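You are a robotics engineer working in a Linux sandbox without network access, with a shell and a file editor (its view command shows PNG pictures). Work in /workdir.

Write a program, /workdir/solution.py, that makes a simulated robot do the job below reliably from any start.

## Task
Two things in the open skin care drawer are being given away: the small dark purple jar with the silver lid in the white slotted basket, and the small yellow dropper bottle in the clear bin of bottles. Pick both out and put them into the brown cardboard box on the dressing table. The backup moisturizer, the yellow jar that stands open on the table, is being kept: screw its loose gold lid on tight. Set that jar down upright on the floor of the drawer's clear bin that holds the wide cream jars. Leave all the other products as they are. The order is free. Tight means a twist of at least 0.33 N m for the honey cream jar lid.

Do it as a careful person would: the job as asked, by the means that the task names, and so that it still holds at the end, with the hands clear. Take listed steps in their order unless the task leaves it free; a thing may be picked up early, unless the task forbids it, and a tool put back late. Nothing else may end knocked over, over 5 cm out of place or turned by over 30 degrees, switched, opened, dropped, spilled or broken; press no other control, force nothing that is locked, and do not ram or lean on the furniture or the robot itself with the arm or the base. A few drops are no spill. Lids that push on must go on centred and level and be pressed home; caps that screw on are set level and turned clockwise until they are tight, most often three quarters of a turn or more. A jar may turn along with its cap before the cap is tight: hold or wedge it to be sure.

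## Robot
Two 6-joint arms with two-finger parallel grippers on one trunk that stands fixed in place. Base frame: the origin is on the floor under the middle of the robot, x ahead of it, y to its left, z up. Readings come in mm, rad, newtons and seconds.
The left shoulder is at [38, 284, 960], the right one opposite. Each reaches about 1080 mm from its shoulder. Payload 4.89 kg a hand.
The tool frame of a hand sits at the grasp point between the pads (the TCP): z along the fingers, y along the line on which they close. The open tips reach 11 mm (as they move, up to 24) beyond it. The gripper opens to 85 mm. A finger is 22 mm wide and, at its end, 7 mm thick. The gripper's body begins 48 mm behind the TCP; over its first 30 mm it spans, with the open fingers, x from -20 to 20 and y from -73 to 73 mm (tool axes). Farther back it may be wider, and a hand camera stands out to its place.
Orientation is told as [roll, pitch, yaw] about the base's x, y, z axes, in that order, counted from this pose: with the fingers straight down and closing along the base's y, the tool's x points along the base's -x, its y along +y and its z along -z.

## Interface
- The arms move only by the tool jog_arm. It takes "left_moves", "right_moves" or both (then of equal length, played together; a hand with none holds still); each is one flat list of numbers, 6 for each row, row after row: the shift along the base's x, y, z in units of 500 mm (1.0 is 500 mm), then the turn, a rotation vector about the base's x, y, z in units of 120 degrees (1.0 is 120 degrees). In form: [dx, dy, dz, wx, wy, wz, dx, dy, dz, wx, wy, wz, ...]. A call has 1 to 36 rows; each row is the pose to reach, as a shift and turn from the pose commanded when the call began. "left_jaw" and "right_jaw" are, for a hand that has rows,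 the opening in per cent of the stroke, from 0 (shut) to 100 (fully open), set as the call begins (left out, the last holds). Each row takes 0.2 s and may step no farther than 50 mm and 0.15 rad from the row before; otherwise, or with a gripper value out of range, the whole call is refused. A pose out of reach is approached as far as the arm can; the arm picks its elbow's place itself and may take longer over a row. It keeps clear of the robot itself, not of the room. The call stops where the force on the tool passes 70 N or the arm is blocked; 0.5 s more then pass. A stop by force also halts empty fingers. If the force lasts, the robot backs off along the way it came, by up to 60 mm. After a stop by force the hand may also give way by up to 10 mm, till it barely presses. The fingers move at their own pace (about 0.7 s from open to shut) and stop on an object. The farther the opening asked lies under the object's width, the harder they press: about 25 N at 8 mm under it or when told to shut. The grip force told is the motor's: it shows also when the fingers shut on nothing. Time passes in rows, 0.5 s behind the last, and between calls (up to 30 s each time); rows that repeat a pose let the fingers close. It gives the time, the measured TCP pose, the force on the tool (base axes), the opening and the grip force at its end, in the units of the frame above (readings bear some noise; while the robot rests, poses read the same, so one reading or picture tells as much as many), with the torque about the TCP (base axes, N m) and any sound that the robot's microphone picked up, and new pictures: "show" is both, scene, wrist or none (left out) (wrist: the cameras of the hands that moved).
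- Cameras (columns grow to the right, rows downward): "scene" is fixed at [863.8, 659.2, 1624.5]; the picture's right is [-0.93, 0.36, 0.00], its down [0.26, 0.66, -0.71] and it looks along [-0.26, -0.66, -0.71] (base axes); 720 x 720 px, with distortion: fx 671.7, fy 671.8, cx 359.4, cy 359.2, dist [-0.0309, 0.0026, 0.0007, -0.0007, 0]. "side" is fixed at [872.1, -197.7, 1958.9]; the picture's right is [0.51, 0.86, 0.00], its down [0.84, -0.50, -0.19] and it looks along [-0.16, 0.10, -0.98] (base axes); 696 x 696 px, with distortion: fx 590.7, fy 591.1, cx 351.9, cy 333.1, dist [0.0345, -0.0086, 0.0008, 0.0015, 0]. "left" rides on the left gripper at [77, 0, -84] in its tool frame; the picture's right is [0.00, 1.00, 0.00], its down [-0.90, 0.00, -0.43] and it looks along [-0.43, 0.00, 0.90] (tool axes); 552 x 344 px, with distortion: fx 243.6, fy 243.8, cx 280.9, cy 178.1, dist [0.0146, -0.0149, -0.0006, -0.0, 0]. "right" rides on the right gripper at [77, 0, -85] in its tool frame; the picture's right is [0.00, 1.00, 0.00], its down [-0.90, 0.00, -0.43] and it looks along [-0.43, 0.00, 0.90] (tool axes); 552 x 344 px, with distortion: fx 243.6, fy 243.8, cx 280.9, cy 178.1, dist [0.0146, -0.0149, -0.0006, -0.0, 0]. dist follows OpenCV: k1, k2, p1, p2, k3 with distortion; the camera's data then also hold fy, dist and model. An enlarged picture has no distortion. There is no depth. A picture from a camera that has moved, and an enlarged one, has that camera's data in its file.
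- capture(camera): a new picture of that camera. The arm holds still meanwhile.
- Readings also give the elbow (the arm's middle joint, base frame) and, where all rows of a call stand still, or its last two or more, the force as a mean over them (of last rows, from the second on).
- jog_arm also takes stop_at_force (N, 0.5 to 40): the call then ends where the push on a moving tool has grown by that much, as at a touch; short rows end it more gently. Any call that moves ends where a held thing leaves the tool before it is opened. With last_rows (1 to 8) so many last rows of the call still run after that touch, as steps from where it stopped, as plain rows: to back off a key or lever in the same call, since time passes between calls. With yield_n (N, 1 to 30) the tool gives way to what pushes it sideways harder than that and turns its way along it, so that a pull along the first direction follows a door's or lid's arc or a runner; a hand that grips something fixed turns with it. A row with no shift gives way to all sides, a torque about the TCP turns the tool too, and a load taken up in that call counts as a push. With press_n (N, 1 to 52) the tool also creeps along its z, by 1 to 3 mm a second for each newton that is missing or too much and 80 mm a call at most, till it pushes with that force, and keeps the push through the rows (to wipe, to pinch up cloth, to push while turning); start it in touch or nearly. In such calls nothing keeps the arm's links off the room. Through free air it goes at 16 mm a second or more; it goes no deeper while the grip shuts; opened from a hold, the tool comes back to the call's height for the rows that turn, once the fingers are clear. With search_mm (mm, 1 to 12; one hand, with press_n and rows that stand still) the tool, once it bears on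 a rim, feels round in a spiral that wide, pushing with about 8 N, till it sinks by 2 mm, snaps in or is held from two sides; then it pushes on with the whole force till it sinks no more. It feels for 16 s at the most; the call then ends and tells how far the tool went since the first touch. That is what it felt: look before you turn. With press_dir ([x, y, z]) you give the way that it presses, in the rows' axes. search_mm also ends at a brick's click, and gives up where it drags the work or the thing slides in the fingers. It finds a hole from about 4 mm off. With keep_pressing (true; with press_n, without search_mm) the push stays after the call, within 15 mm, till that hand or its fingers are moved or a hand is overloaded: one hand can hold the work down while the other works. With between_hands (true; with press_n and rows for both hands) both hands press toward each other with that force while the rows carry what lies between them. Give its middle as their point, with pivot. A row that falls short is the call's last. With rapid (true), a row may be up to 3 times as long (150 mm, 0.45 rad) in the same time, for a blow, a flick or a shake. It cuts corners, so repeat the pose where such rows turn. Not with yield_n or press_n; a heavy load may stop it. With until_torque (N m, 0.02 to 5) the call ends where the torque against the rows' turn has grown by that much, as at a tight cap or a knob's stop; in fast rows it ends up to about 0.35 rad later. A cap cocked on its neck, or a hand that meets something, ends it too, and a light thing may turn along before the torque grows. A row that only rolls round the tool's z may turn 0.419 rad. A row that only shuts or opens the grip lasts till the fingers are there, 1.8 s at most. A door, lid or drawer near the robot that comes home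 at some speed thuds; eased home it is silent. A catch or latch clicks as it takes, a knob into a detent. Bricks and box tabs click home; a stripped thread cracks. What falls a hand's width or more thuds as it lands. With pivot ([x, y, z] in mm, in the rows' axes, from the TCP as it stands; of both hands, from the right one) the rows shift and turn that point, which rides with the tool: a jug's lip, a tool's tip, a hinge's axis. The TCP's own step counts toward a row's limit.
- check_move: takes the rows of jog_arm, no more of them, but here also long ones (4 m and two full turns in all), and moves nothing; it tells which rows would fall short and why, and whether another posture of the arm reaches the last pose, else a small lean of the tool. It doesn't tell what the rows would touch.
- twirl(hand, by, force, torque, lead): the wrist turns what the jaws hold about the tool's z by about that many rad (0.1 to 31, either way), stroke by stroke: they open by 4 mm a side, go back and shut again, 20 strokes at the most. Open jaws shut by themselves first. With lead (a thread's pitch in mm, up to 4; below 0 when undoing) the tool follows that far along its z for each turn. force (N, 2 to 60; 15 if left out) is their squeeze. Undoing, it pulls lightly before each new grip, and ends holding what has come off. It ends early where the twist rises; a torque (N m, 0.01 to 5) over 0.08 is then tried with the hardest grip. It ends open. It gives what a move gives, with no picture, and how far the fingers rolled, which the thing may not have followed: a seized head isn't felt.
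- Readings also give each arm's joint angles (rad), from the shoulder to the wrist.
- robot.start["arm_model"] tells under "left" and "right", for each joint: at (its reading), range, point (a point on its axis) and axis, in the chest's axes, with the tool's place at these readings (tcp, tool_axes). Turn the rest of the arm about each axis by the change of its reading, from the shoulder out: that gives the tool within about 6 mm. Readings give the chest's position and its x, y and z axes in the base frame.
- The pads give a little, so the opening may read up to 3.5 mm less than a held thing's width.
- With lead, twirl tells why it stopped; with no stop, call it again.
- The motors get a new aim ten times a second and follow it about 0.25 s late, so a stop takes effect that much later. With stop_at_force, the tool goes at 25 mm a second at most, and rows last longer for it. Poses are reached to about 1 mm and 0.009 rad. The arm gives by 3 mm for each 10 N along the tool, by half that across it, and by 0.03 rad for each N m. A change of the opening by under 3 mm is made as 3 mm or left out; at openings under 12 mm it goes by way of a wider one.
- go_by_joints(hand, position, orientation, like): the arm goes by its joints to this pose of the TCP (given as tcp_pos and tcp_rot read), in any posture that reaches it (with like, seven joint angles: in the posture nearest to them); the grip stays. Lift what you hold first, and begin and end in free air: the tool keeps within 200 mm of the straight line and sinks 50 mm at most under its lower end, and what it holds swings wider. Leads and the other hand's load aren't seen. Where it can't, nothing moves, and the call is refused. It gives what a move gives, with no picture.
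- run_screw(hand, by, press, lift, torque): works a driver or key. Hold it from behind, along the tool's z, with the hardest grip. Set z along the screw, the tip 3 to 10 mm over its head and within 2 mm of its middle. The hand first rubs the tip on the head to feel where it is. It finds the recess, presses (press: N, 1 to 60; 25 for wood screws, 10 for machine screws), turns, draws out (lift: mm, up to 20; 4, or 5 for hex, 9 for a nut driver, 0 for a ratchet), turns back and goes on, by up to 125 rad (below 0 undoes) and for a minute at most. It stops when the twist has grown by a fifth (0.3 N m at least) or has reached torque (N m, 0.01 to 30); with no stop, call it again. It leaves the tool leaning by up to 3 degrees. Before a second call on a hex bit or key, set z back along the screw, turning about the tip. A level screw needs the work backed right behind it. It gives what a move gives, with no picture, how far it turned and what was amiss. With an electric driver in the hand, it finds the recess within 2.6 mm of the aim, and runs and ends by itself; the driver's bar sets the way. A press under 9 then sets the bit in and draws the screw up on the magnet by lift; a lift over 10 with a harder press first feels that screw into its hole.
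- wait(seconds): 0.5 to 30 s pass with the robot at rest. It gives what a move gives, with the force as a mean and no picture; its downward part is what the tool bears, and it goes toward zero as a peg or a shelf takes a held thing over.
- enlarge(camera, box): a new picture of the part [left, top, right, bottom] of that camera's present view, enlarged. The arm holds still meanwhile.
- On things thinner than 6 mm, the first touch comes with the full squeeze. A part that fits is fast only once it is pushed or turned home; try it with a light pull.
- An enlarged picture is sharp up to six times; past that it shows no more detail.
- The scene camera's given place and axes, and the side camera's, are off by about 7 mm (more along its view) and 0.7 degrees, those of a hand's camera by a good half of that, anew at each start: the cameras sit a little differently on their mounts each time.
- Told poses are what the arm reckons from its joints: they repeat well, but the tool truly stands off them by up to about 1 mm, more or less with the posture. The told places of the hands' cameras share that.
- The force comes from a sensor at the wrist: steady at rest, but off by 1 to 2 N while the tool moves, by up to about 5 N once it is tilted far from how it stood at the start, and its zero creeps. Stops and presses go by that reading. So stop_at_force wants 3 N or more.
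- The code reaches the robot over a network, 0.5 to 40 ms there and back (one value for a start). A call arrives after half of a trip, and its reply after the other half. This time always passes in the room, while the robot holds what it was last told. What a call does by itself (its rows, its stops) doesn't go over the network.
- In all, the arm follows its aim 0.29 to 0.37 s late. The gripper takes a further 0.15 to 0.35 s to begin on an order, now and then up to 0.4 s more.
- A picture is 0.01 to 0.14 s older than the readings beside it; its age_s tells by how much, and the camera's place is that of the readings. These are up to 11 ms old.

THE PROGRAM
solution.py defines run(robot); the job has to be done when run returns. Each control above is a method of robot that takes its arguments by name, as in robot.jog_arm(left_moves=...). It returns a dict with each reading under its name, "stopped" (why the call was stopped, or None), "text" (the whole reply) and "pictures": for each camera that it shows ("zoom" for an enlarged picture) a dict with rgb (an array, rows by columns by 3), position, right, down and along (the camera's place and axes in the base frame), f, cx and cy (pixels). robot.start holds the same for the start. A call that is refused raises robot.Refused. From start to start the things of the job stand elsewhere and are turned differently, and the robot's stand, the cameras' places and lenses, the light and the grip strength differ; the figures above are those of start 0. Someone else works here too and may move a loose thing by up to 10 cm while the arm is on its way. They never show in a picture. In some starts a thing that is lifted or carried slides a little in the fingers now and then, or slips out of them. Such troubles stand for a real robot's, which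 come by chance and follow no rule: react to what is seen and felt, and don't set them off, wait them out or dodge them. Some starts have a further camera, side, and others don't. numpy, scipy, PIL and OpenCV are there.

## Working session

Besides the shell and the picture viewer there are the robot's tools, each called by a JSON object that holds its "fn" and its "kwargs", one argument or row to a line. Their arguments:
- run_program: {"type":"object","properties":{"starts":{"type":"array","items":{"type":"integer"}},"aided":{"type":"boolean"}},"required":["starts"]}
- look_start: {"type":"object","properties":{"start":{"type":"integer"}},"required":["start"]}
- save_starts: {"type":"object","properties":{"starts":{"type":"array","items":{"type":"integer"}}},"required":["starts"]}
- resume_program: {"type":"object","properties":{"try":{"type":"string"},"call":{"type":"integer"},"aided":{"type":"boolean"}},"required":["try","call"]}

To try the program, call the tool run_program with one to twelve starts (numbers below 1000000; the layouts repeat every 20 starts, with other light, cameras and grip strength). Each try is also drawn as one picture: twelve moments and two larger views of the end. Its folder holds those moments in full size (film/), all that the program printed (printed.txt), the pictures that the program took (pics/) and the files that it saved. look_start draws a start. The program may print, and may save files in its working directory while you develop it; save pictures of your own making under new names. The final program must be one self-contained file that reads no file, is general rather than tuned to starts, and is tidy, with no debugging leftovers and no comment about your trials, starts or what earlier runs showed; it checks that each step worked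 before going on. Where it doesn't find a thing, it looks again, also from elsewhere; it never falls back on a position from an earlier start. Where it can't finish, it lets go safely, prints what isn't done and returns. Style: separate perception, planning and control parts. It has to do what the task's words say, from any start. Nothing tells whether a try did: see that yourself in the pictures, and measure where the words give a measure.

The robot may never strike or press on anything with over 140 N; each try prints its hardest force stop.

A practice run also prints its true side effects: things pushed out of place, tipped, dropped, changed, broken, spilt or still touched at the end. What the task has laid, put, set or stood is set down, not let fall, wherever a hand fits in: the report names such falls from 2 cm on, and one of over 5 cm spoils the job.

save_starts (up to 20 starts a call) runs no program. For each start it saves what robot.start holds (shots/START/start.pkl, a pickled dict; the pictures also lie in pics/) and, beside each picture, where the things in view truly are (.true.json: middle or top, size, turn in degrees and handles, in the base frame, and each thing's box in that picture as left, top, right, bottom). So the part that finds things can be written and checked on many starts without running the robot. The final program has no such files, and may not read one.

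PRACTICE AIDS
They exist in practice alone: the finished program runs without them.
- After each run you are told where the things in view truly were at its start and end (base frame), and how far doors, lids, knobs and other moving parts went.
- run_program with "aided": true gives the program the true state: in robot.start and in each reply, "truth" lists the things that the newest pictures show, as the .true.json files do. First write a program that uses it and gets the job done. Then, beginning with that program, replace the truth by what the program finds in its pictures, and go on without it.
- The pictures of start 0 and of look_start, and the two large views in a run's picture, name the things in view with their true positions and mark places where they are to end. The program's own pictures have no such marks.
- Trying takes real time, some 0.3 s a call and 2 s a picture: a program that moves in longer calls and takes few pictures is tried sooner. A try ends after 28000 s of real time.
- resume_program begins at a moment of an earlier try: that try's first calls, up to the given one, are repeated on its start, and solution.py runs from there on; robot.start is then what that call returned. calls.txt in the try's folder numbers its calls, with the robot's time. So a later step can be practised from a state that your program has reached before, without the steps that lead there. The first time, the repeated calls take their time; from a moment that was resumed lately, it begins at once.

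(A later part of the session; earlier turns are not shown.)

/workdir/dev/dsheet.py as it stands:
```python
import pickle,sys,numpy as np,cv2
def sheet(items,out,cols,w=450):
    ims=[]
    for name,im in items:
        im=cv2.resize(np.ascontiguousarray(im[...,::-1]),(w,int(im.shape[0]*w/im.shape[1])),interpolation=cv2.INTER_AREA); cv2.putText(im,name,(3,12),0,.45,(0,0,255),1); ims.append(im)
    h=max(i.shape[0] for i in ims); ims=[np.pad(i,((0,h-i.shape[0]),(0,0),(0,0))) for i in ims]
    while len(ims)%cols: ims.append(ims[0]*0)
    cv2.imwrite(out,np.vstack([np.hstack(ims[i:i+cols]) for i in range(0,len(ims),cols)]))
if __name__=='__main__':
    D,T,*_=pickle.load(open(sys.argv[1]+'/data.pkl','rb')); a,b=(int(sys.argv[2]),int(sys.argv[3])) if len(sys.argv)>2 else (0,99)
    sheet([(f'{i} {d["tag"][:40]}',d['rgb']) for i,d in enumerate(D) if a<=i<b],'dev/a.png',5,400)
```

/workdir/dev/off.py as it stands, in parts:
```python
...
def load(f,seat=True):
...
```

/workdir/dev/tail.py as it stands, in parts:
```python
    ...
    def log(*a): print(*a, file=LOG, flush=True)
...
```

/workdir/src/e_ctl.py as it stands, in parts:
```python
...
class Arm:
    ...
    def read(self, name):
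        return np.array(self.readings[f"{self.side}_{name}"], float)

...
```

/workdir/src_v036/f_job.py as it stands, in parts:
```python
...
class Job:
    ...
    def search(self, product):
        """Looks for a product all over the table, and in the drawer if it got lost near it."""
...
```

{"fn": "run_program", "kwargs": {
  "starts": [145,146,147,148,149,150,151,152,153,154,155,156],
  "aided": true
}}

```text
start 145: the program ran to its end; ended at 436 s after 159 calls; force stops 0; side effects: none; picture: runs/036_start145/film.png
truly, at the start (base frame, mm): retinol cream jar middle [657.0, 229.0, 779.0], turned 0.0 degrees; give-away box middle [767.0, -434.0, 805.0], turned -73.0 degrees; glow oil bottle middle [717.0, 388.0, 757.0], turned -90.0 degrees; honey cream jar middle [670.0, 71.0, 780.0], turned 45.0 degrees; cream bin top [518.0, 385.0, 734.0], turned -90.0 degrees; rose lotion bottle cap middle [569.0, 296.0, 807.0], turned -90.0 degrees; vitamin serum bottle cap middle [621.0, 333.0, 802.0], turned -90.0 degrees; renewing serum bottle dropper middle [622.0, 297.0, 786.0], turned -90.0 degrees; essence bottle cap middle [665.0, 301.0, 809.0], turned -90.0 degrees; day lotion bottle cap middle [681.0, 392.0, 813.0], turned -90.0 degrees; peptide serum bottle dropper middle [668.0, 345.0, 783.0], turned -90.0 degrees; neck cream jar lid middle [477.0, 310.0, 790.0], turned -90.0 degrees; cream spatula middle [550.0, 406.0, 780.0], turned -62.0 degrees; retinol cream jar lid middle [657.0, 229.0, 794.0], turned 0.0 degrees; lip scrub jar lid middle [592.0, 247.0, 775.0], turned 111.0 degrees; plumping cream jar lid middle [550.0, 406.0, 771.0], turned -90.0 degrees
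truly, at the end (base frame, mm): retinol cream jar middle [763.0, -429.0, 785.0], turned -5.0 degrees; give-away box middle [767.0, -434.0, 805.0], turned -73.0 degrees; glow oil bottle middle [796.0, -491.0, 787.0], turned 152.0 degrees; honey cream jar middle [486.0, 422.0, 753.0], turned -145.0 degrees; cream bin top [518.0, 385.0, 734.0], turned -90.0 degrees; rose lotion bottle cap middle [569.0, 296.0, 807.0], turned -90.0 degrees; cream spatula middle [550.0, 406.0, 780.0], turned -62.0 degrees; neck cream jar lid middle [477.0, 310.0, 790.0], turned -90.0 degrees; honey cream jar lid middle [486.0, 422.0, 771.0], turned -124.0 degrees; barrier cream jar lid middle [546.0, 465.0, 776.0], turned -90.0 degrees; plumping cream jar lid middle [550.0, 406.0, 771.0], turned -90.0 degrees; vitamin serum bottle cap middle [621.0, 333.0, 802.0], turned -90.0 degrees; day lotion bottle cap middle [681.0, 392.0, 813.0], turned -90.0 degrees; renewing serum bottle dropper middle [622.0, 297.0, 786.0], turned -90.0 degrees; barrier cream jar middle [546.0, 465.0, 757.0], turned -90.0 degrees; plumping cream jar middle [550.0, 406.0, 755.0], turned -90.0 degrees
truly, parts that move: skin care drawer slides from 0 (shut) to 445 (open) mm: 444.9 at the start, 444.9 to 444.9 on the way, 444.9 at the end
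The job is done.

start 146: the program ran to its end; ended at 406 s after 148 calls; force stops 0; side effects: none; picture: runs/036_start146/film.png
truly, at the start (base frame, mm): retinol cream jar middle [707.0, 129.0, 779.0], turned 0.0 degrees; give-away box middle [793.0, -500.0, 805.0], turned 52.0 degrees; glow oil bottle middle [767.0, 288.0, 757.0], turned -90.0 degrees; honey cream jar middle [750.0, -104.0, 780.0], turned -10.0 degrees; cream bin top [568.0, 285.0, 734.0], turned -90.0 degrees; rose lotion bottle cap middle [619.0, 196.0, 807.0], turned -90.0 degrees; neck cream jar lid middle [527.0, 210.0, 790.0], turned -90.0 degrees; vitamin serum bottle cap middle [671.0, 233.0, 802.0], turned -90.0 degrees; renewing serum bottle dropper middle [672.0, 197.0, 786.0], turned -90.0 degrees; essence bottle cap middle [715.0, 201.0, 809.0], turned -90.0 degrees; day lotion bottle cap middle [731.0, 292.0, 813.0], turned -90.0 degrees; cream spatula middle [600.0, 306.0, 780.0], turned -62.0 degrees; plumping cream jar lid middle [600.0, 306.0, 771.0], turned -90.0 degrees; peptide serum bottle dropper middle [718.0, 245.0, 783.0], turned -90.0 degrees; neck cream jar middle [527.0, 210.0, 764.0], turned -90.0 degrees; barrier cream jar lid middle [596.0, 365.0, 776.0], turned -90.0 degrees
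truly, at the end (base frame, mm): retinol cream jar middle [793.0, -498.0, 785.0], turned -5.0 degrees; give-away box middle [793.0, -500.0, 805.0], turned 52.0 degrees; glow oil bottle middle [740.0, -540.0, 787.0], turned -83.0 degrees; honey cream jar middle [534.0, 320.0, 753.0], turned 161.0 degrees; cream bin top [568.0, 285.0, 734.0], turned -90.0 degrees; barrier cream jar lid middle [596.0, 365.0, 776.0], turned -90.0 degrees; honey cream jar lid middle [534.0, 320.0, 771.0], turned -126.0 degrees; cream spatula middle [600.0, 306.0, 780.0], turned -62.0 degrees; plumping cream jar lid middle [600.0, 306.0, 771.0], turned -90.0 degrees; barrier cream jar middle [596.0, 365.0, 757.0], turned -90.0 degrees; neck cream jar lid middle [527.0, 210.0, 790.0], turned -90.0 degrees; plumping cream jar middle [600.0, 306.0, 755.0], turned -90.0 degrees; cream bin middle [568.0, 285.0, 757.0], turned -90.0 degrees; rose lotion bottle cap middle [619.0, 196.0, 807.0], turned -90.0 degrees; day lotion bottle cap middle [731.0, 292.0, 813.0], turned -90.0 degrees; vitamin serum bottle cap middle [671.0, 233.0, 802.0], turned -90.0 degrees
truly, parts that move: skin care drawer slides from 0 (shut) to 445 (open) mm: 445 at the start, 445 to 445 on the way, 445 at the end
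The job is done.

start 147: the program ran to its end; ended at 414 s after 148 calls; force stops 0; side effects: none; picture: runs/036_start147/film.png
truly, at the start (base frame, mm): retinol cream jar middle [657.0, 179.0, 779.0], turned 0.0 degrees; give-away box middle [756.0, -476.0, 805.0], turned 93.0 degrees; glow oil bottle middle [717.0, 338.0, 757.0], turned -90.0 degrees; honey cream jar middle [753.0, 72.0, 780.0], turned -167.0 degrees; cream bin top [518.0, 335.0, 734.0], turned -90.0 degrees; day lotion bottle cap middle [681.0, 342.0, 813.0], turned -90.0 degrees; vitamin serum bottle cap middle [621.0, 283.0, 802.0], turned -90.0 degrees; face mist bottle cap middle [695.0, 426.0, 801.0], turned -50.0 degrees; honey cream jar lid middle [780.0, -130.0, 766.0], turned -90.0 degrees; peptide serum bottle dropper middle [668.0, 295.0, 783.0], turned -90.0 degrees; rose lotion bottle cap middle [569.0, 246.0, 807.0], turned -90.0 degrees; essence bottle cap middle [665.0, 251.0, 809.0], turned -90.0 degrees; renewing serum bottle dropper middle [622.0, 247.0, 786.0], turned -90.0 degrees; night serum bottle cap middle [728.0, 425.0, 800.0], turned -60.0 degrees; cleansing oil bottle cap middle [717.0, 385.0, 792.0], turned -70.0 degrees; cream spatula middle [550.0, 356.0, 780.0], turned -62.0 degrees
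truly, at the end (base frame, mm): retinol cream jar middle [754.0, -456.0, 785.0], turned -42.0 degrees; give-away box middle [756.0, -476.0, 805.0], turned 93.0 degrees; glow oil bottle middle [760.0, -533.0, 787.0], turned 179.0 degrees; honey cream jar middle [483.0, 372.0, 753.0], turned -6.0 degrees; cream bin top [518.0, 335.0, 734.0], turned -90.0 degrees; barrier cream jar lid middle [546.0, 415.0, 776.0], turned -90.0 degrees; honey cream jar lid middle [483.0, 372.0, 771.0], turned -133.0 degrees; cream spatula middle [550.0, 356.0, 780.0], turned -62.0 degrees; plumping cream jar lid middle [550.0, 356.0, 771.0], turned -90.0 degrees; neck cream jar lid middle [477.0, 260.0, 790.0], turned -90.0 degrees; rose lotion bottle cap middle [569.0, 246.0, 807.0], turned -90.0 degrees; barrier cream jar middle [546.0, 415.0, 757.0], turned -90.0 degrees; day lotion bottle cap middle [681.0, 342.0, 813.0], turned -90.0 degrees; vitamin serum bottle cap middle [621.0, 283.0, 802.0], turned -90.0 degrees; plumping cream jar middle [550.0, 356.0, 755.0], turned -90.0 degrees; face mist bottle cap middle [695.0, 426.0, 801.0], turned -50.0 degrees
truly, parts that move: skin care drawer slides from 0 (shut) to 445 (open) mm: 444.9 at the start, 444.9 to 444.9 on the way, 444.9 at the end
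The job is done.

start 148: the program ran to its end; ended at 438 s after 159 calls; force stops 0; side effects: none; picture: runs/036_start148/film.png
truly, at the start (base frame, mm): retinol cream jar middle [707.0, 229.0, 779.0], turned 0.0 degrees; give-away box middle [769.0, -339.0, 805.0], turned -81.0 degrees; glow oil bottle middle [767.0, 388.0, 757.0], turned -90.0 degrees; honey cream jar middle [731.0, 8.0, 780.0], turned -106.0 degrees; cream bin top [568.0, 385.0, 734.0], turned -90.0 degrees; day lotion bottle cap middle [731.0, 392.0, 813.0], turned -90.0 degrees; vitamin serum bottle cap middle [671.0, 333.0, 802.0], turned -90.0 degrees; face mist bottle cap middle [745.0, 476.0, 801.0], turned -50.0 degrees; peptide serum bottle dropper middle [718.0, 345.0, 783.0], turned -90.0 degrees; night serum bottle cap middle [778.0, 475.0, 800.0], turned -60.0 degrees; cream spatula middle [600.0, 406.0, 780.0], turned -62.0 degrees; cleansing oil bottle cap middle [767.0, 435.0, 792.0], turned -70.0 degrees; rose lotion bottle cap middle [619.0, 296.0, 807.0], turned -90.0 degrees; essence bottle cap middle [715.0, 301.0, 809.0], turned -90.0 degrees; renewing serum bottle dropper middle [672.0, 297.0, 786.0], turned -90.0 degrees; barrier cream jar lid middle [596.0, 465.0, 776.0], turned -90.0 degrees
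truly, at the end (base frame, mm): retinol cream jar middle [769.0, -352.0, 785.0], turned -43.0 degrees; give-away box middle [769.0, -339.0, 805.0], turned -81.0 degrees; glow oil bottle middle [757.0, -276.0, 787.0], turned -45.0 degrees; honey cream jar middle [537.0, 425.0, 753.0], turned 73.0 degrees; cream bin top [568.0, 385.0, 734.0], turned -90.0 degrees; neck cream jar lid middle [527.0, 310.0, 790.0], turned -90.0 degrees; honey cream jar lid middle [537.0, 425.0, 771.0], turned -79.0 degrees; cream spatula middle [600.0, 406.0, 780.0], turned -62.0 degrees; rose lotion bottle cap middle [619.0, 296.0, 807.0], turned -90.0 degrees; barrier cream jar lid middle [596.0, 465.0, 776.0], turned -90.0 degrees; plumping cream jar lid middle [600.0, 406.0, 771.0], turned -90.0 degrees; vitamin serum bottle cap middle [671.0, 333.0, 802.0], turned -90.0 degrees; neck cream jar middle [527.0, 310.0, 764.0], turned -90.0 degrees; barrier cream jar middle [596.0, 465.0, 757.0], turned -90.0 degrees; plumping cream jar middle [600.0, 406.0, 755.0], turned -90.0 degrees; cream bin middle [568.0, 385.0, 757.0], turned -90.0 degrees
truly, parts that move: skin care drawer slides from 0 (shut) to 445 (open) mm: 444.8 at the start, 444.8 to 444.8 on the way, 444.8 at the end
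The job is done.

start 149: the program ran to its end; ended at 457 s after 159 calls; force stops 0; side effects: none; picture: runs/036_start149/film.png
truly, at the start (base frame, mm): retinol cream jar middle [757.0, 179.0, 779.0], turned 0.0 degrees; give-away box middle [836.0, -410.0, 805.0], turned -39.0 degrees; glow oil bottle middle [817.0, 338.0, 757.0], turned -90.0 degrees; honey cream jar middle [851.0, 56.0, 780.0], turned 147.0 degrees; cream bin top [618.0, 335.0, 734.0], turned -90.0 degrees; rose lotion bottle cap middle [669.0, 246.0, 807.0], turned -90.0 degrees; neck cream jar lid middle [577.0, 260.0, 790.0], turned -90.0 degrees; vitamin serum bottle cap middle [721.0, 283.0, 802.0], turned -90.0 degrees; renewing serum bottle dropper middle [722.0, 248.0, 786.0], turned -90.0 degrees; essence bottle cap middle [765.0, 251.0, 809.0], turned -90.0 degrees; cream spatula middle [650.0, 356.0, 780.0], turned -62.0 degrees; day lotion bottle cap middle [781.0, 342.0, 813.0], turned -90.0 degrees; neck cream jar middle [577.0, 260.0, 764.0], turned -90.0 degrees; plumping cream jar lid middle [650.0, 356.0, 771.0], turned -90.0 degrees; peptide serum bottle dropper middle [768.0, 295.0, 783.0], turned -90.0 degrees; rose lotion bottle middle [669.0, 246.0, 768.0], turned -90.0 degrees
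truly, at the end (base frame, mm): retinol cream jar middle [835.0, -415.0, 785.0], turned -6.0 degrees; give-away box middle [836.0, -410.0, 805.0], turned -39.0 degrees; glow oil bottle middle [777.0, -375.0, 787.0], turned -142.0 degrees; honey cream jar middle [586.0, 374.0, 753.0], turned -34.0 degrees; cream bin top [618.0, 335.0, 734.0], turned -90.0 degrees; honey cream jar lid middle [586.0, 374.0, 771.0], turned -117.0 degrees; neck cream jar lid middle [577.0, 260.0, 790.0], turned -90.0 degrees; barrier cream jar lid middle [646.0, 415.0, 776.0], turned -90.0 degrees; cream spatula middle [650.0, 356.0, 780.0], turned -62.0 degrees; plumping cream jar lid middle [650.0, 356.0, 771.0], turned -90.0 degrees; barrier cream jar middle [646.0, 415.0, 757.0], turned -90.0 degrees; neck cream jar middle [577.0, 260.0, 764.0], turned -90.0 degrees; rose lotion bottle cap middle [669.0, 246.0, 807.0], turned -90.0 degrees; plumping cream jar middle [650.0, 356.0, 755.0], turned -90.0 degrees; cream bin middle [618.0, 335.0, 757.0], turned -90.0 degrees; vitamin serum bottle cap middle [721.0, 283.0, 802.0], turned -90.0 degrees
truly, parts that move: skin care drawer slides from 0 (shut) to 445 (open) mm: 445 at the start, 445 to 445 on the way, 445 at the end
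The job is done.

start 150: the program ran to its end; ended at 553 s after 211 calls; force stops 0; side effects: none; picture: runs/036_start150/film.png
truly, at the start (base frame, mm): retinol cream jar middle [707.0, 179.0, 779.0], turned 0.0 degrees; give-away box middle [801.0, -315.0, 805.0], turned -99.0 degrees; glow oil bottle middle [767.0, 338.0, 757.0], turned -90.0 degrees; honey cream jar middle [739.0, -40.0, 780.0], turned 94.0 degrees; cream bin top [568.0, 335.0, 734.0], turned -90.0 degrees; day lotion bottle cap middle [731.0, 342.0, 813.0], turned -90.0 degrees; essence bottle cap middle [715.0, 251.0, 809.0], turned -90.0 degrees; vitamin serum bottle cap middle [671.0, 283.0, 802.0], turned -90.0 degrees; renewing serum bottle dropper middle [672.0, 247.0, 786.0], turned -90.0 degrees; rose lotion bottle cap middle [619.0, 246.0, 807.0], turned -90.0 degrees; peptide serum bottle dropper middle [718.0, 295.0, 783.0], turned -90.0 degrees; black serum bottle dropper middle [768.0, 249.0, 781.0], turned -89.0 degrees; retinol cream jar lid middle [707.0, 179.0, 794.0], turned 0.0 degrees; calming serum bottle dropper middle [758.0, 296.0, 774.0], turned -90.0 degrees; glow oil bottle dropper middle [767.0, 338.0, 774.0], turned -90.0 degrees; cleansing oil bottle cap middle [767.0, 385.0, 792.0], turned -70.0 degrees
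truly, at the end (base frame, mm): retinol cream jar middle [800.0, -291.0, 785.0], turned 18.0 degrees; give-away box middle [801.0, -315.0, 805.0], turned -99.0 degrees; glow oil bottle middle [788.0, -373.0, 787.0], turned -29.0 degrees; honey cream jar middle [535.0, 377.0, 753.0], turned -4.0 degrees; cream bin top [568.0, 335.0, 734.0], turned -90.0 degrees; honey cream jar lid middle [535.0, 377.0, 771.0], turned 175.0 degrees; barrier cream jar lid middle [596.0, 415.0, 776.0], turned -90.0 degrees; cream spatula middle [600.0, 356.0, 780.0], turned -62.0 degrees; neck cream jar lid middle [527.0, 260.0, 790.0], turned -90.0 degrees; plumping cream jar lid middle [600.0, 356.0, 771.0], turned -90.0 degrees; barrier cream jar middle [596.0, 415.0, 757.0], turned -90.0 degrees; rose lotion bottle cap middle [619.0, 246.0, 807.0], turned -90.0 degrees; plumping cream jar middle [600.0, 356.0, 755.0], turned -90.0 degrees; vitamin serum bottle cap middle [671.0, 283.0, 802.0], turned -90.0 degrees; cream bin middle [568.0, 335.0, 757.0], turned -90.0 degrees; neck cream jar middle [527.0, 260.0, 764.0], turned -90.0 degrees
truly, parts that move: skin care drawer slides from 0 (shut) to 445 (open) mm: 444.9 at the start, 444.9 to 444.9 on the way, 444.9 at the end
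@ 55 pic 20 Trouble: the gold lid slipped out of the fingers.
@ 75 pic 25 Trouble: the lid has not caught its thread.
The job is done.

start 151: the program ran to its end; ended at 430 s after 159 calls; force stops 0; side effects: none; picture: runs/036_start151/film.png
truly, at the start (base frame, mm): retinol cream jar middle [707.0, 179.0, 779.0], turned 0.0 degrees; give-away box middle [768.0, -365.0, 805.0], turned -113.0 degrees; glow oil bottle middle [767.0, 338.0, 757.0], turned -90.0 degrees; honey cream jar middle [702.0, 45.0, 780.0], turned -29.0 degrees; cream bin top [568.0, 335.0, 734.0], turned -90.0 degrees; day lotion bottle cap middle [731.0, 342.0, 813.0], turned -90.0 degrees; vitamin serum bottle cap middle [671.0, 283.0, 802.0], turned -90.0 degrees; rose lotion bottle cap middle [619.0, 246.0, 807.0], turned -90.0 degrees; cream spatula middle [600.0, 356.0, 780.0], turned -62.0 degrees; barrier cream jar lid middle [596.0, 415.0, 776.0], turned -90.0 degrees; plumping cream jar lid middle [600.0, 356.0, 771.0], turned -90.0 degrees; renewing serum bottle dropper middle [672.0, 247.0, 786.0], turned -90.0 degrees; face mist bottle cap middle [745.0, 426.0, 801.0], turned -50.0 degrees; peptide serum bottle dropper middle [718.0, 295.0, 783.0], turned -90.0 degrees; essence bottle cap middle [715.0, 251.0, 809.0], turned -90.0 degrees; neck cream jar lid middle [527.0, 260.0, 790.0], turned -90.0 degrees
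truly, at the end (base frame, mm): retinol cream jar middle [767.0, -354.0, 785.0], turned -2.0 degrees; give-away box middle [768.0, -365.0, 805.0], turned -113.0 degrees; glow oil bottle middle [736.0, -421.0, 787.0], turned -68.0 degrees; honey cream jar middle [537.0, 372.0, 753.0], turned 143.0 degrees; cream bin top [568.0, 335.0, 734.0], turned -90.0 degrees; honey cream jar lid middle [537.0, 372.0, 771.0], turned -121.0 degrees; barrier cream jar lid middle [596.0, 415.0, 776.0], turned -90.0 degrees; cream spatula middle [600.0, 356.0, 780.0], turned -62.0 degrees; neck cream jar lid middle [527.0, 260.0, 790.0], turned -90.0 degrees; plumping cream jar lid middle [600.0, 356.0, 771.0], turned -90.0 degrees; barrier cream jar middle [596.0, 415.0, 757.0], turned -90.0 degrees; rose lotion bottle cap middle [619.0, 246.0, 807.0], turned -90.0 degrees; plumping cream jar middle [600.0, 356.0, 755.0], turned -90.0 degrees; vitamin serum bottle cap middle [671.0, 283.0, 802.0], turned -90.0 degrees; cream bin middle [568.0, 335.0, 757.0], turned -90.0 degrees; neck cream jar middle [527.0, 260.0, 764.0], turned -90.0 degrees
truly, parts that move: skin care drawer slides from 0 (shut) to 445 (open) mm: 444.9 at the start, 444.9 to 444.9 on the way, 444.9 at the end
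The job is done.

start 152: the program ran to its end; ended at 441 s after 160 calls; force stops 0; side effects: none; picture: runs/036_start152/film.png
truly, at the start (base frame, mm): retinol cream jar middle [657.0, 229.0, 779.0], turned 0.0 degrees; give-away box middle [740.0, -225.0, 805.0], turned 176.0 degrees; glow oil bottle middle [717.0, 388.0, 757.0], turned -90.0 degrees; honey cream jar middle [685.0, 23.0, 780.0], turned -2.0 degrees; cream bin top [518.0, 385.0, 734.0], turned -90.0 degrees; rose lotion bottle cap middle [569.0, 296.0, 807.0], turned -90.0 degrees; vitamin serum bottle cap middle [621.0, 333.0, 802.0], turned -90.0 degrees; renewing serum bottle dropper middle [622.0, 298.0, 786.0], turned -90.0 degrees; essence bottle cap middle [665.0, 301.0, 809.0], turned -90.0 degrees; day lotion bottle cap middle [681.0, 392.0, 813.0], turned -90.0 degrees; peptide serum bottle dropper middle [668.0, 345.0, 783.0], turned -90.0 degrees; neck cream jar lid middle [477.0, 310.0, 790.0], turned -90.0 degrees; retinol cream jar lid middle [657.0, 229.0, 794.0], turned 0.0 degrees; cream spatula middle [550.0, 406.0, 780.0], turned -62.0 degrees; black serum bottle dropper middle [718.0, 299.0, 781.0], turned -89.0 degrees; lip scrub jar lid middle [592.0, 247.0, 775.0], turned 111.0 degrees
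truly, at the end (base frame, mm): retinol cream jar middle [713.0, -223.0, 785.0], turned -30.0 degrees; give-away box middle [740.0, -225.0, 805.0], turned 176.0 degrees; glow oil bottle middle [793.0, -228.0, 787.0], turned -142.0 degrees; honey cream jar middle [485.0, 420.0, 753.0], turned 176.0 degrees; cream bin top [518.0, 385.0, 734.0], turned -90.0 degrees; rose lotion bottle cap middle [569.0, 296.0, 807.0], turned -90.0 degrees; cream spatula middle [550.0, 406.0, 780.0], turned -62.0 degrees; neck cream jar lid middle [477.0, 310.0, 790.0], turned -90.0 degrees; honey cream jar lid middle [485.0, 420.0, 771.0], turned -8.0 degrees; barrier cream jar lid middle [546.0, 465.0, 776.0], turned -90.0 degrees; plumping cream jar lid middle [550.0, 406.0, 771.0], turned -90.0 degrees; vitamin serum bottle cap middle [621.0, 333.0, 802.0], turned -90.0 degrees; day lotion bottle cap middle [681.0, 392.0, 813.0], turned -90.0 degrees; renewing serum bottle dropper middle [622.0, 298.0, 786.0], turned -90.0 degrees; barrier cream jar middle [546.0, 465.0, 757.0], turned -90.0 degrees; plumping cream jar middle [550.0, 406.0, 755.0], turned -90.0 degrees
truly, parts that move: skin care drawer slides from 0 (shut) to 445 (open) mm: 444.8 at the start, 444.8 to 444.8 on the way, 444.8 at the end
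The job is done.

start 153: the program ran to its end; ended at 439 s after 159 calls; force stops 0; side effects: none; picture: runs/036_start153/film.png
truly, at the start (base frame, mm): retinol cream jar middle [757.0, 179.0, 779.0], turned 0.0 degrees; give-away box middle [848.0, -548.0, 805.0], turned -50.0 degrees; glow oil bottle middle [817.0, 338.0, 757.0], turned -90.0 degrees; honey cream jar middle [783.0, 18.0, 780.0], turned 159.0 degrees; cream bin top [618.0, 335.0, 734.0], turned -90.0 degrees; rose lotion bottle cap middle [669.0, 246.0, 807.0], turned -90.0 degrees; neck cream jar lid middle [577.0, 260.0, 790.0], turned -90.0 degrees; vitamin serum bottle cap middle [721.0, 283.0, 802.0], turned -90.0 degrees; renewing serum bottle dropper middle [722.0, 247.0, 786.0], turned -90.0 degrees; cream spatula middle [650.0, 356.0, 780.0], turned -62.0 degrees; day lotion bottle cap middle [781.0, 342.0, 813.0], turned -90.0 degrees; plumping cream jar lid middle [650.0, 356.0, 771.0], turned -90.0 degrees; essence bottle cap middle [765.0, 251.0, 809.0], turned -90.0 degrees; barrier cream jar lid middle [646.0, 415.0, 776.0], turned -90.0 degrees; peptide serum bottle dropper middle [768.0, 295.0, 783.0], turned -90.0 degrees; neck cream jar middle [577.0, 260.0, 764.0], turned -90.0 degrees
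truly, at the end (base frame, mm): give-away box middle [848.0, -548.0, 805.0], turned -50.0 degrees; glow oil bottle middle [885.0, -590.0, 787.0], turned -153.0 degrees; honey cream jar middle [581.0, 370.0, 753.0], turned -16.0 degrees; cream bin top [618.0, 335.0, 734.0], turned -90.0 degrees; honey cream jar lid middle [581.0, 370.0, 771.0], turned -111.0 degrees; neck cream jar lid middle [577.0, 260.0, 790.0], turned -90.0 degrees; barrier cream jar lid middle [646.0, 415.0, 776.0], turned -90.0 degrees; cream spatula middle [650.0, 356.0, 780.0], turned -62.0 degrees; plumping cream jar lid middle [650.0, 356.0, 771.0], turned -90.0 degrees; barrier cream jar middle [646.0, 415.0, 757.0], turned -90.0 degrees; rose lotion bottle cap middle [669.0, 246.0, 807.0], turned -90.0 degrees; neck cream jar middle [577.0, 260.0, 764.0], turned -90.0 degrees; plumping cream jar middle [650.0, 356.0, 755.0], turned -90.0 degrees; cream bin middle [618.0, 335.0, 757.0], turned -90.0 degrees; vitamin serum bottle cap middle [721.0, 283.0, 802.0], turned -90.0 degrees; day lotion bottle cap middle [781.0, 342.0, 813.0], turned -90.0 degrees
truly, parts that move: skin care drawer slides from 0 (shut) to 445 (open) mm: 444.9 at the start, 444.9 to 444.9 on the way, 444.9 at the end
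The job is done.

start 154: the program ran to its end; ended at 491 s after 180 calls; force stops 0; side effects: none; picture: runs/036_start154/film.png
truly, at the start (base frame, mm): retinol cream jar middle [707.0, 179.0, 779.0], turned 0.0 degrees; give-away box middle [774.0, -466.0, 805.0], turned 115.0 degrees; glow oil bottle middle [767.0, 338.0, 757.0], turned -90.0 degrees; honey cream jar middle [888.0, -19.0, 780.0], turned -150.0 degrees; cream bin top [568.0, 335.0, 734.0], turned -90.0 degrees; neck cream jar lid middle [527.0, 260.0, 790.0], turned -90.0 degrees; rose lotion bottle cap middle [619.0, 246.0, 807.0], turned -90.0 degrees; renewing serum bottle dropper middle [672.0, 247.0, 786.0], turned -90.0 degrees; vitamin serum bottle cap middle [671.0, 283.0, 802.0], turned -90.0 degrees; neck cream jar middle [527.0, 260.0, 764.0], turned -90.0 degrees; cream spatula middle [600.0, 356.0, 780.0], turned -62.0 degrees; essence bottle cap middle [715.0, 251.0, 809.0], turned -90.0 degrees; rose lotion bottle middle [619.0, 246.0, 768.0], turned -90.0 degrees; lip scrub jar lid middle [642.0, 197.0, 775.0], turned 111.0 degrees; lip shine stick middle [546.0, 207.0, 750.0], turned 92.0 degrees; lip care stick middle [537.0, 191.0, 750.0], turned -96.0 degrees
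truly, at the end (base frame, mm): retinol cream jar middle [764.0, -444.0, 785.0], turned 8.0 degrees; give-away box middle [774.0, -466.0, 805.0], turned 115.0 degrees; glow oil bottle middle [800.0, -512.0, 781.0], turned 7.0 degrees; honey cream jar middle [540.0, 371.0, 753.0], turned 35.0 degrees; cream bin top [568.0, 335.0, 734.0], turned -90.0 degrees; honey cream jar lid middle [540.0, 371.0, 771.0], turned -121.0 degrees; barrier cream jar lid middle [596.0, 415.0, 776.0], turned -90.0 degrees; cream spatula middle [600.0, 356.0, 780.0], turned -62.0 degrees; neck cream jar lid middle [527.0, 260.0, 790.0], turned -90.0 degrees; plumping cream jar lid middle [600.0, 356.0, 771.0], turned -90.0 degrees; barrier cream jar middle [596.0, 415.0, 757.0], turned -90.0 degrees; rose lotion bottle cap middle [619.0, 246.0, 807.0], turned -90.0 degrees; plumping cream jar middle [600.0, 356.0, 755.0], turned -90.0 degrees; vitamin serum bottle cap middle [671.0, 283.0, 802.0], turned -90.0 degrees; cream bin middle [568.0, 335.0, 757.0], turned -90.0 degrees; neck cream jar middle [527.0, 260.0, 764.0], turned -90.0 degrees
truly, parts that move: skin care drawer slides from 0 (shut) to 445 (open) mm: 444.9 at the start, 444.9 to 444.9 on the way, 444.9 at the end
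@ 153 pic 41 Trouble: the yellow dropper bottle slipped out of the fingers.
The job is done.

start 155: the program ran to its end; ended at 494 s after 191 calls; force stops 0; side effects: none; picture: runs/036_start155/film.png
truly, at the start (base frame, mm): retinol cream jar middle [707.0, 179.0, 779.0], turned 0.0 degrees; give-away box middle [809.0, -500.0, 805.0], turned 84.0 degrees; glow oil bottle middle [767.0, 338.0, 757.0], turned -90.0 degrees; honey cream jar middle [771.0, 49.0, 780.0], turned 133.0 degrees; cream bin top [568.0, 335.0, 734.0], turned -90.0 degrees; day lotion bottle cap middle [731.0, 342.0, 813.0], turned -90.0 degrees; vitamin serum bottle cap middle [671.0, 283.0, 802.0], turned -90.0 degrees; rose lotion bottle cap middle [619.0, 246.0, 807.0], turned -90.0 degrees; renewing serum bottle dropper middle [672.0, 247.0, 786.0], turned -90.0 degrees; essence bottle cap middle [715.0, 251.0, 809.0], turned -90.0 degrees; peptide serum bottle dropper middle [718.0, 295.0, 783.0], turned -90.0 degrees; face mist bottle cap middle [745.0, 426.0, 801.0], turned -50.0 degrees; cream spatula middle [600.0, 356.0, 780.0], turned -62.0 degrees; plumping cream jar lid middle [600.0, 356.0, 771.0], turned -90.0 degrees; cleansing oil bottle cap middle [767.0, 385.0, 792.0], turned -70.0 degrees; barrier cream jar lid middle [596.0, 415.0, 776.0], turned -90.0 degrees
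truly, at the end (base frame, mm): retinol cream jar middle [803.0, -509.0, 785.0], turned 4.0 degrees; give-away box middle [809.0, -500.0, 805.0], turned 84.0 degrees; glow oil bottle middle [817.0, -436.0, 787.0], turned -26.0 degrees; honey cream jar middle [532.0, 369.0, 753.0], turned -44.0 degrees; cream bin top [568.0, 335.0, 734.0], turned -90.0 degrees; honey cream jar lid middle [532.0, 369.0, 771.0], turned -111.0 degrees; barrier cream jar lid middle [596.0, 415.0, 776.0], turned -90.0 degrees; cream spatula middle [600.0, 356.0, 780.0], turned -62.0 degrees; neck cream jar lid middle [527.0, 260.0, 790.0], turned -90.0 degrees; plumping cream jar lid middle [600.0, 356.0, 771.0], turned -90.0 degrees; barrier cream jar middle [596.0, 415.0, 757.0], turned -90.0 degrees; rose lotion bottle cap middle [619.0, 246.0, 807.0], turned -90.0 degrees; plumping cream jar middle [600.0, 356.0, 755.0], turned -90.0 degrees; vitamin serum bottle cap middle [671.0, 283.0, 802.0], turned -90.0 degrees; cream bin middle [568.0, 335.0, 757.0], turned -90.0 degrees; neck cream jar middle [527.0, 260.0, 764.0], turned -90.0 degrees
truly, parts that move: skin care drawer slides from 0 (shut) to 445 (open) mm: 444.8 at the start, 444.8 to 444.8 on the way, 444.8 at the end
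@ 58 pic 20 Trouble: the lid has not caught its thread.
The job is done.

start 156: the program ran to its end; ended at 407 s after 147 calls; force stops 0; side effects: none; picture: runs/036_start156/film.png
truly, at the start (base frame, mm): retinol cream jar middle [657.0, 179.0, 779.0], turned 0.0 degrees; give-away box middle [737.0, -495.0, 805.0], turned 102.0 degrees; glow oil bottle middle [717.0, 338.0, 757.0], turned -90.0 degrees; honey cream jar middle [753.0, 27.0, 780.0], turned 68.0 degrees; cream bin top [518.0, 335.0, 734.0], turned -90.0 degrees; rose lotion bottle cap middle [569.0, 246.0, 807.0], turned -90.0 degrees; vitamin serum bottle cap middle [621.0, 283.0, 802.0], turned -90.0 degrees; renewing serum bottle dropper middle [622.0, 247.0, 786.0], turned -90.0 degrees; day lotion bottle cap middle [681.0, 342.0, 813.0], turned -90.0 degrees; essence bottle cap middle [665.0, 251.0, 809.0], turned -90.0 degrees; peptide serum bottle dropper middle [668.0, 295.0, 783.0], turned -90.0 degrees; neck cream jar lid middle [477.0, 260.0, 790.0], turned -90.0 degrees; cream spatula middle [550.0, 356.0, 780.0], turned -62.0 degrees; retinol cream jar lid middle [657.0, 179.0, 794.0], turned 0.0 degrees; black serum bottle dropper middle [718.0, 249.0, 781.0], turned -89.0 degrees; honey cream jar lid middle [780.0, -130.0, 766.0], turned -90.0 degrees
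truly, at the end (base frame, mm): retinol cream jar middle [732.0, -479.0, 785.0], turned -36.0 degrees; give-away box middle [737.0, -495.0, 805.0], turned 102.0 degrees; glow oil bottle middle [749.0, -550.0, 787.0], turned -174.0 degrees; honey cream jar middle [486.0, 372.0, 753.0], turned -116.0 degrees; cream bin top [518.0, 335.0, 734.0], turned -90.0 degrees; barrier cream jar lid middle [546.0, 415.0, 776.0], turned -90.0 degrees; honey cream jar lid middle [486.0, 372.0, 771.0], turned -120.0 degrees; cream spatula middle [550.0, 356.0, 780.0], turned -62.0 degrees; plumping cream jar lid middle [550.0, 356.0, 771.0], turned -90.0 degrees; neck cream jar lid middle [477.0, 260.0, 790.0], turned -90.0 degrees; rose lotion bottle cap middle [569.0, 246.0, 807.0], turned -90.0 degrees; day lotion bottle cap middle [681.0, 342.0, 813.0], turned -90.0 degrees; barrier cream jar middle [546.0, 415.0, 757.0], turned -90.0 degrees; vitamin serum bottle cap middle [621.0, 283.0, 802.0], turned -90.0 degrees; plumping cream jar middle [550.0, 356.0, 755.0], turned -90.0 degrees; face mist bottle cap middle [695.0, 426.0, 801.0], turned -50.0 degrees
truly, parts that move: skin care drawer slides from 0 (shut) to 445 (open) mm: 445 at the start, 445 to 445 on the way, 445 at the end
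The job is done.
```

```bash
cd /workdir; grep "purple jar pics" runs/036_start153/log.txt | cut -c1-150; python - <<'E'
import pickle,sys
sys.path.insert(0,'dev')
from dsheet import sheet
D,T,*_=pickle.load(open('runs/036_start153/data.pkl','rb'))
print(T['retinol cream jar'])
sheet([(f'{i} {D[i]["tag"][:40]}',D[i]['rgb']) for i in (len(D)-2,len(D)-1)],'dev/a.png',2,552)
E
echo; sed -n '/^4[89] /,/^7[5] /p' runs/036_start155/log.txt | cut -c1-250; for s in 145 146 147 148 149 150 151 152 153 154 155 156; do echo $s $(grep "left.*until_torque" runs/036_start$s/log.txt | sed -E 's/.* T \[([^]]*)\](.*)/\1 \2/' | awk '{printf "%s%s ", $3, ($4=="stopped"?"S":"")}'); done
```

```text
    find_standing 0.9s purple jar pics [5, 6, 7, 8, 9, 10, 11] [757.5  178.25] foot 759 axis None err [ 0.5  -0.75] dz 1 tilt 0
    find_standing 0.3s purple jar pics [27, 28] [758.   178.25] foot 760 axis None err [-0.   -0.75] dz 2 tilt 0
    find_standing 0.2s purple jar pics [30, 31] [827.  -9.] foot 760.0 axis None err [1. 0.] dz 0 tilt 0
    find_standing 0.2s purple jar pics [33, 34] [ 833. -531.] foot 764.0 axis None err [ 1. -1.] dz 0 tilt 0
{'name': 'retinol cream jar', 'centre': [833.0, -530.0, 785.0], 'size': [41.0, 40.0, 42.0], 'yaw': 3.0, 'tilt': 0, 'foot_top_z': [764.0, 805.0]}

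48 111.5 right 1 {'right_jaw': 100.0} [821.3 -87.9 936. ] [ 1.76 -0.01  0.  ] miss 0.0 w 84.8 g 0.0 F [0.5 0.1 0.2] T [-0.01  0.07 -0.01]
49 115.5 right 17 {} [ 830.  -132.2  802.9] [ 0.2  0.  -0. ] miss 0.5 w 84.8 g 0.0 F [-0.3  0.8  0.6] T [-0.1  -0.03 -0.01]
50   PIC 19 pick/pick/thread_lid/persist
    still_there 0.0s gold lid True score 0.45
51 117.0 right 1 {'stop_at_force': 6.0} [ 829.2 -131.3  780.6] [ 0.2  0.  -0. ] miss 0.9 w 84.8 g 0.1 F [0.  0.1 1.3] T [0.01 0.   0.  ]
52 119.1 right 1 {'right_jaw': 62.35} [ 829.2 -131.3  780.8] [ 0.19 -0.    0.01] miss 0.2 w 61.6 g 24.8 F [0.4 0.3 0.7] T [-0.05  0.05  0.  ]
53 124.7 right 25 {} [727.2   0.5 839.7] [ 2.69 -0.    0.  ] miss 0.9 w 61.6 g 25.8 F [ 0.4 -0.4 -0.1] T [ 0.07  0.07 -0.01]
54 126.6 right 2 {'stop_at_force': 5.0} [726.6   1.2 814.7] [2.69 0.   0.  ] miss 7.4 w 61.6 g 26.0 F [0.7 0.5 1.5] T [-0.23  0.02  0.02] stopped in row 2 (right hand): the force on the tool changed by as much as was asked; the commanded pose now lie
55 128.4 right 6 {'press_n': 7} [726.9   0.7 814.3] [ 1.89 -0.    0.  ] miss 0.7 w 61.6 g 26.0 F [-0.3 -1.   6.9] T [-0.13  0.3   0.04]
56 129.6 right 3 {} [726.8   0.9 822.8] [ 1.89  0.   -0.01] miss 3.5 w 61.6 g 25.4 F [ 0.3  0.2 -2.1] T [-0.02  0.06  0.  ]
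57 130.8 right 3 {} [726.9   0.5 827.5] [ 1.89 -0.    0.  ] miss 1.2 w 61.6 g 25.9 F [ 0.4 -0.2 -1.2] T [ 0.02  0.06 -0.01]
58   WEIGH 1.2
TROUBLE the lid has not caught its thread 
59 136.9 right 20 {} [ 829.6 -131.9  833.5] [ 0.19  0.   -0.  ] miss 0.9 w 61.6 g 26.0 F [ 0.4  0.1 -1.6] T [-0.01  0.07  0.01]
60 138.7 right 3 {'stop_at_force': 5.0} [ 830.1 -131.7  814.6] [ 0.19  0.   -0.  ] miss 44.3 w 61.6 g 25.3 F [-0.3  0.1 -2.1] T [-0.01 -0.04  0.  ] stopped in row 2 (right hand): the force on the tool changed by as much as was asked; the commanded po
61 140.1 right 1 {'right_jaw': 100.0} [ 830.  -131.7  814.7] [ 0.19  0.   -0.  ] miss 0.1 w 85.2 g 0.1 F [-0.3  0.2  0.1] T [-0.02 -0.04  0.01]
62 144.1 right 17 {} [821.1 -87.7 935.8] [ 1.76 -0.   -0.  ] miss 0.4 w 85.2 g 0.0 F [ 0.2  0.3 -0.1] T [-0.04  0.03 -0.01]
63   PIC 20 locate/thread_lid/persist
64 150.5 right 29 {} [ 838.4 -175.4  935.8] [-1.37  0.    0.01] miss 0.4 w 85.2 g 0.1 F [-0.2  0.2  0.5] T [-0.02 -0.02  0.  ]
65   PIC 21 locate/thread_lid/persist
    find_standing 0.6s gold lid pics [20, 21] [ 831.  -132.7] foot 798 axis None err [ 0.  -1.7] dz 4 tilt 0
    shows_hollow 0.0s False
66 152.7 right 5 {} [ 840.3 -176.7  936.3] [-1.38 -0.01  0.  ] miss 0.8 w 85.2 g 0.0 F [ 0.1 -0.1  0.9] T [ 0.01  0.02 -0.01]
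67   PIC 22 locate/lid_grasp/thread_lid
68 159.1 right 29 {} [822.1 -88.6 936.2] [1.76 0.   0.  ] miss 0.4 w 85.2 g 0.1 F [ 0.1 -0.3  0.4] T [0.04 0.02 0.  ]
69   PIC 23 locate/lid_grasp/thread_lid
    find_standing 0.6s gold lid pics [22, 23] [ 831.  -132.7] foot 798 axis None err [ 0.  -1.7] dz 4 tilt 0
    shows_hollow 0.0s False
    plan_grasp 0.0s [ 831.   -132.7   814.33] yaw 0.19 lean 0.0 opening 85.0
70   WEIGH -0.3
71 165.3 right 17 {} [ 831.6 -133.   840.4] [ 0.19  0.   -0.01] miss 0.9 w 85.2 g 0.2 F [0.2 0.4 0.6] T [-0.06  0.03  0.  ]
72   PIC 24 pick/pick/thread_lid/persist
    still_there 0.0s gold lid True score 0.44
73 166.9 right 1 {'stop_at_force': 6.0} [ 830.1 -132.9  814.5] [ 0.19 -0.01  0.  ] miss 0.9 w 85.2 g 0.1 F [-0.1 -0.1  0.8] T [ 0.02 -0.01  0.01]
74 168.9 right 1 {'right_jaw': 62.35} [ 830.2 -132.8  815. ] [ 0.19 -0.    0.01] miss 0.5 w 61.2 g 24.8 F [-0.6 -0.1  0.4] T [ 0.01 -0.07  0.01]
    table_place 0.0s [777.9  -9.8]
75 174.2 right 23 {} [ 830.6 -132.3  839.9] [ 2.48 -0.    0.  ] miss 0.7 w 61.2 g 25.1 F [-0.6  0.3 -1.6] T [-0.04 -0.08  0.01]
145 0.01 -0.12S
146 0.17 -0.07S
147 0.08 -0.06S
148 0.06 -0.09S
149 0.23 -0.05S
150 0.16 -0.09S
151 0.1 -0.11S
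152 0.07 -0.04S
153 0.46 -0.31S
154 0.08 -0.05S
155 0.41 -0.06S
156 0.08 -0.17S
```

View /workdir/dev/a.png

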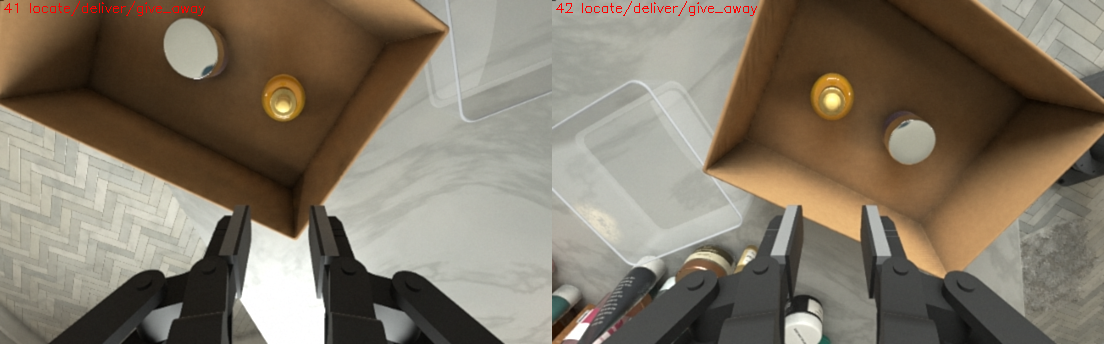

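```bash
cd /workdir; python - <<'E'
import re,glob,numpy as np
out=[]
for f in sorted(glob.glob('runs/0[23]*/log.txt')):
    L=open(f).read().split('\n'); u=None
    for i,l in enumerate(L):
        if 'WEIGH' in l:
            w=float(l.split()[-1])
            if 'press_n' in ' '.join(L[i-4:i]): 
                # was the jar along?  after a trouble the put-back height tells
                along=True
                if 'TROUBLE' in L[i+1]:
                    m=[x for x in L[i+1:i+6] if 'stop_at_force' in x]
                    along=float(re.search(r'\[([^\]]*)\]',m[0])[1].split()[2])>800 if m else None
                out.append((round(w-u,1),along,f[5:-8],u,w))
            else: u=w
out.sort(key=lambda x:x[0]); print(len(out)); print(*out[:22],sep='\n'); print(np.percentile([o[0] for o in out],[25,50,75,100]))
E
sed -n '/^4[0-9] /,/^50 /p' runs/036_start155/log.txt | grep WEIGH; sed -n '/^5[2] /,/^80 /p' runs/036_start150/log.txt | cut -c1-200
```

```text
72
(-0.2, False, '029_start117', -0.4, -0.6)
(0.1, False, '032_start144', 0.3, 0.4)
(0.1, False, '032_start144', -0.3, -0.2)
(0.3, False, '032_start144', -0.1, 0.2)
(0.5, False, '032_start144', 0.1, 0.6)
(0.5, False, '032_start144', -0.1, 0.4)
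(0.5, False, '036_start150', -0.0, 0.5)
(1.2, None, '029_start103', 0.3, 1.5)
(1.2, True, '036_start155', -0.0, 1.2)
(1.3, True, '032_start142', 1.0, 2.3)
(1.4, True, '030_start120', 1.0, 2.4)
(1.5, True, '031_start130', 0.5, 2.0)
(1.7, True, '027_start115', -0.7, 1.0)
(1.7, True, '031_start129', 0.2, 1.9)
(1.7, True, '031_start131', 0.5, 2.2)
(1.7, True, '032_start133', 0.8, 2.5)
(1.8, True, '030_start117', -0.6, 1.2)
(1.9, True, '027_start106', 0.4, 2.3)
(1.9, True, '032_start135', 0.2, 2.1)
(1.9, True, '032_start136', -0.2, 1.7)
(1.9, True, '036_start155', -0.3, 1.6)
(2.0, True, '031_start124', -0.1, 1.9)
[1.9   2.3   2.525 4.   ]
47   WEIGH -0.0
52 124.0 right 1 {'right_jaw': 62.35} [ 828.7 -128.8  780.7] [-1.75 -0.    0.01] miss 0.0 w 61.2 g 30.5 F [-0.2 -0.5  0.1] T [ 0.04 -0.04  0.02]
53 131.8 right 36 {} [728.9  -3.4 840.2] [ 2.56 -0.   -0.  ] miss 0.8 w 61.2 g 27.9 F [ 0.1 -0.5 -0.4] T [ 0.07 -0.02  0.  ]
55 134.3 right 1 {'right_jaw': 100.0} [726.2   0.2 840. ] [ 2.69 -0.    0.  ] miss 0.0 w 85.1 g 0.1 F [ 0.1 -0.6 -0.1] T [ 0.09  0.   -0.02]
55 134.3 right 4 {} [726.2   0.2 840. ] [ 2.69 -0.    0.  ] miss 1.1 w 85.1 g 0.1 F [ 0.1 -0.6 -0.1] T [ 0.09  0.   -0.02]
TROUBLE the gold lid slipped out of the fingers 
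56 137.0 right 10 {} [709.1  41.8 936. ] [ 1.96  0.   -0.  ] miss 0.2 w 85.1 g 0.0 F [-0.1 -0.1 -0.3] T [ 0.03 -0.04 -0.01]
57   PIC 20 locate/thread_lid/persist
58 143.6 right 29 {} [743.2 -41.4 935.7] [-1.18 -0.    0.  ] miss 0.3 w 85.1 g 0.0 F [-0.1 -0.2 -0.1] T [ 0.03 -0.03  0.01]
59   PIC 21 locate/thread_lid/persist
    find_standing 0.6s gold lid pics [20, 21] [723.7  -0.3] foot 800 axis None err [-0.3  1.7] dz 9 tilt 8
    shows_hollow 0.0s False
60 145.9 right 5 {} [741.6 -41.5 936.8] [-1.18 -0.    0.  ] miss 1.2 w 85.1 g 0.0 F [ 0.1 -0.2  0.1] T [0.01 0.   0.01]
61   PIC 22 locate/lid_grasp/thread_lid
62 152.4 right 29 {} [706.   41.  935.5] [ 1.96 -0.    0.  ] miss 0.8 w 85.1 g 0.1 F [-0.1 -0.6 -0.1] T [ 0.09 -0.05  0.01]
63   PIC 23 locate/lid_grasp/thread_lid
    find_standing 0.6s gold lid pics [22, 23] [723.7  -0.8] foot 799 axis None err [-0.3  1.2] dz 8 tilt 8
    shows_hollow 0.0s False
    plan_grasp 0.0s [723.7   -0.8  814.33] yaw 1.59 lean 0.0 opening 85.0
64   WEIGH -0.0
65 156.9 right 8 {} [723.8  -0.6 842.5] [ 1.58 -0.   -0.  ] miss 0.5 w 85.1 g 0.2 F [ 0.   0.2 -0.2] T [-0.04 -0.01  0.  ]
66   PIC 24 pick/pick/thread_lid/persist
    still_there 0.0s gold lid True score 0.37
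67 158.8 right 1 {'stop_at_force': 6.0} [723.2  -1.1 813.9] [ 1.59 -0.    0.  ] miss 0.7 w 85.1 g 0.0 F [-0.1 -0.2  0.3] T [ 0.01 -0.03 -0.01]
68 160.9 right 1 {'right_jaw': 62.35} [723.7  -0.5 814.3] [ 1.59 -0.    0.  ] miss 0.9 w 62.5 g 36.8 F [-0.1 -0.6  0.3] T [ 0.05 -0.02 -0.01]
    table_place 0.1s [826. -10.]
69 164.5 right 14 {} [723.3  -0.9 839.8] [ 2.69  0.   -0.  ] miss 0.9 w 62.5 g 37.4 F [ 0.  -0.1  0. ] T [ 0.01  0.   -0.02]
70 166.2 right 2 {'stop_at_force': 5.0} [724.1  -0.5 820.9] [ 2.7  0.  -0. ] miss 13.6 w 62.5 g 36.6 F [ 0.1 -0.4  1.1] T [ 0.   -0.02  0.  ] stopped in row 2 (right hand): the force on the tool chang
71 172.3 right 3 {'press_n': 8, 'search_mm': 5} [721.2  -1.1 814.4] [ 2.69 -0.01  0.04] miss 7.1 w 62.5 g 36.9 F [ 0.1 -0.6  1.6] T [0.02 0.02 0.  ] the right tool went since the first touch: [-3.0, -
72 174.2 right 6 {'press_n': 7} [722.5  -1.1 814. ] [ 1.9  -0.02  0.04] miss 1.4 w 62.5 g 36.5 F [ 0.9 -1.9  5.8] T [-0.04  0.06  0.04]
73 175.4 right 3 {} [721.8  -0.9 823. ] [ 1.89 -0.01  0.04] miss 3.1 w 62.5 g 36.6 F [-0.3  0.2 -0.5] T [-0.04 -0.04 -0.01]
74 176.7 right 3 {} [721.7  -1.  826.1] [ 1.89 -0.01  0.04] miss 0.8 w 62.5 g 36.9 F [ 0.1  0.2 -0.4] T [-0.03  0.01 -0.01]
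75   WEIGH 0.5
TROUBLE the lid has not caught its thread 
76 181.1 right 11 {} [826.8 -10.2 833.6] [ 1.59 -0.    0.01] miss 1.1 w 62.5 g 36.9 F [-0.4  0.1 -0.2] T [-0.02 -0.08  0.  ]
77 184.3 right 3 {'stop_at_force': 5.0} [826.1 -10.3 779.3] [ 1.59 -0.   -0.01] miss 9.0 w 61.9 g 35.4 F [-0.1  0.  -0.5] T [-0.01 -0.02  0.01] stopped in row 3 (right hand): the force on the tool cha
78 185.8 right 1 {'right_jaw': 100.0} [826.1 -10.3 779.4] [ 1.59 -0.   -0.01] miss 0.1 w 85.1 g 0.0 F [-0.3 -0.3 -0.2] T [ 0.04 -0.05  0.01]
    table_place 0.0s [725.   -81.37]
79 188.7 right 11 {} [706.8  41.7 936.3] [1.97 0.   0.01] miss 0.7 w 85.1 g 0.1 F [-0.1 -0.1 -0.2] T [ 0.01 -0.04 -0.01]
80   PIC 25 locate/deliver/thread_lid
```

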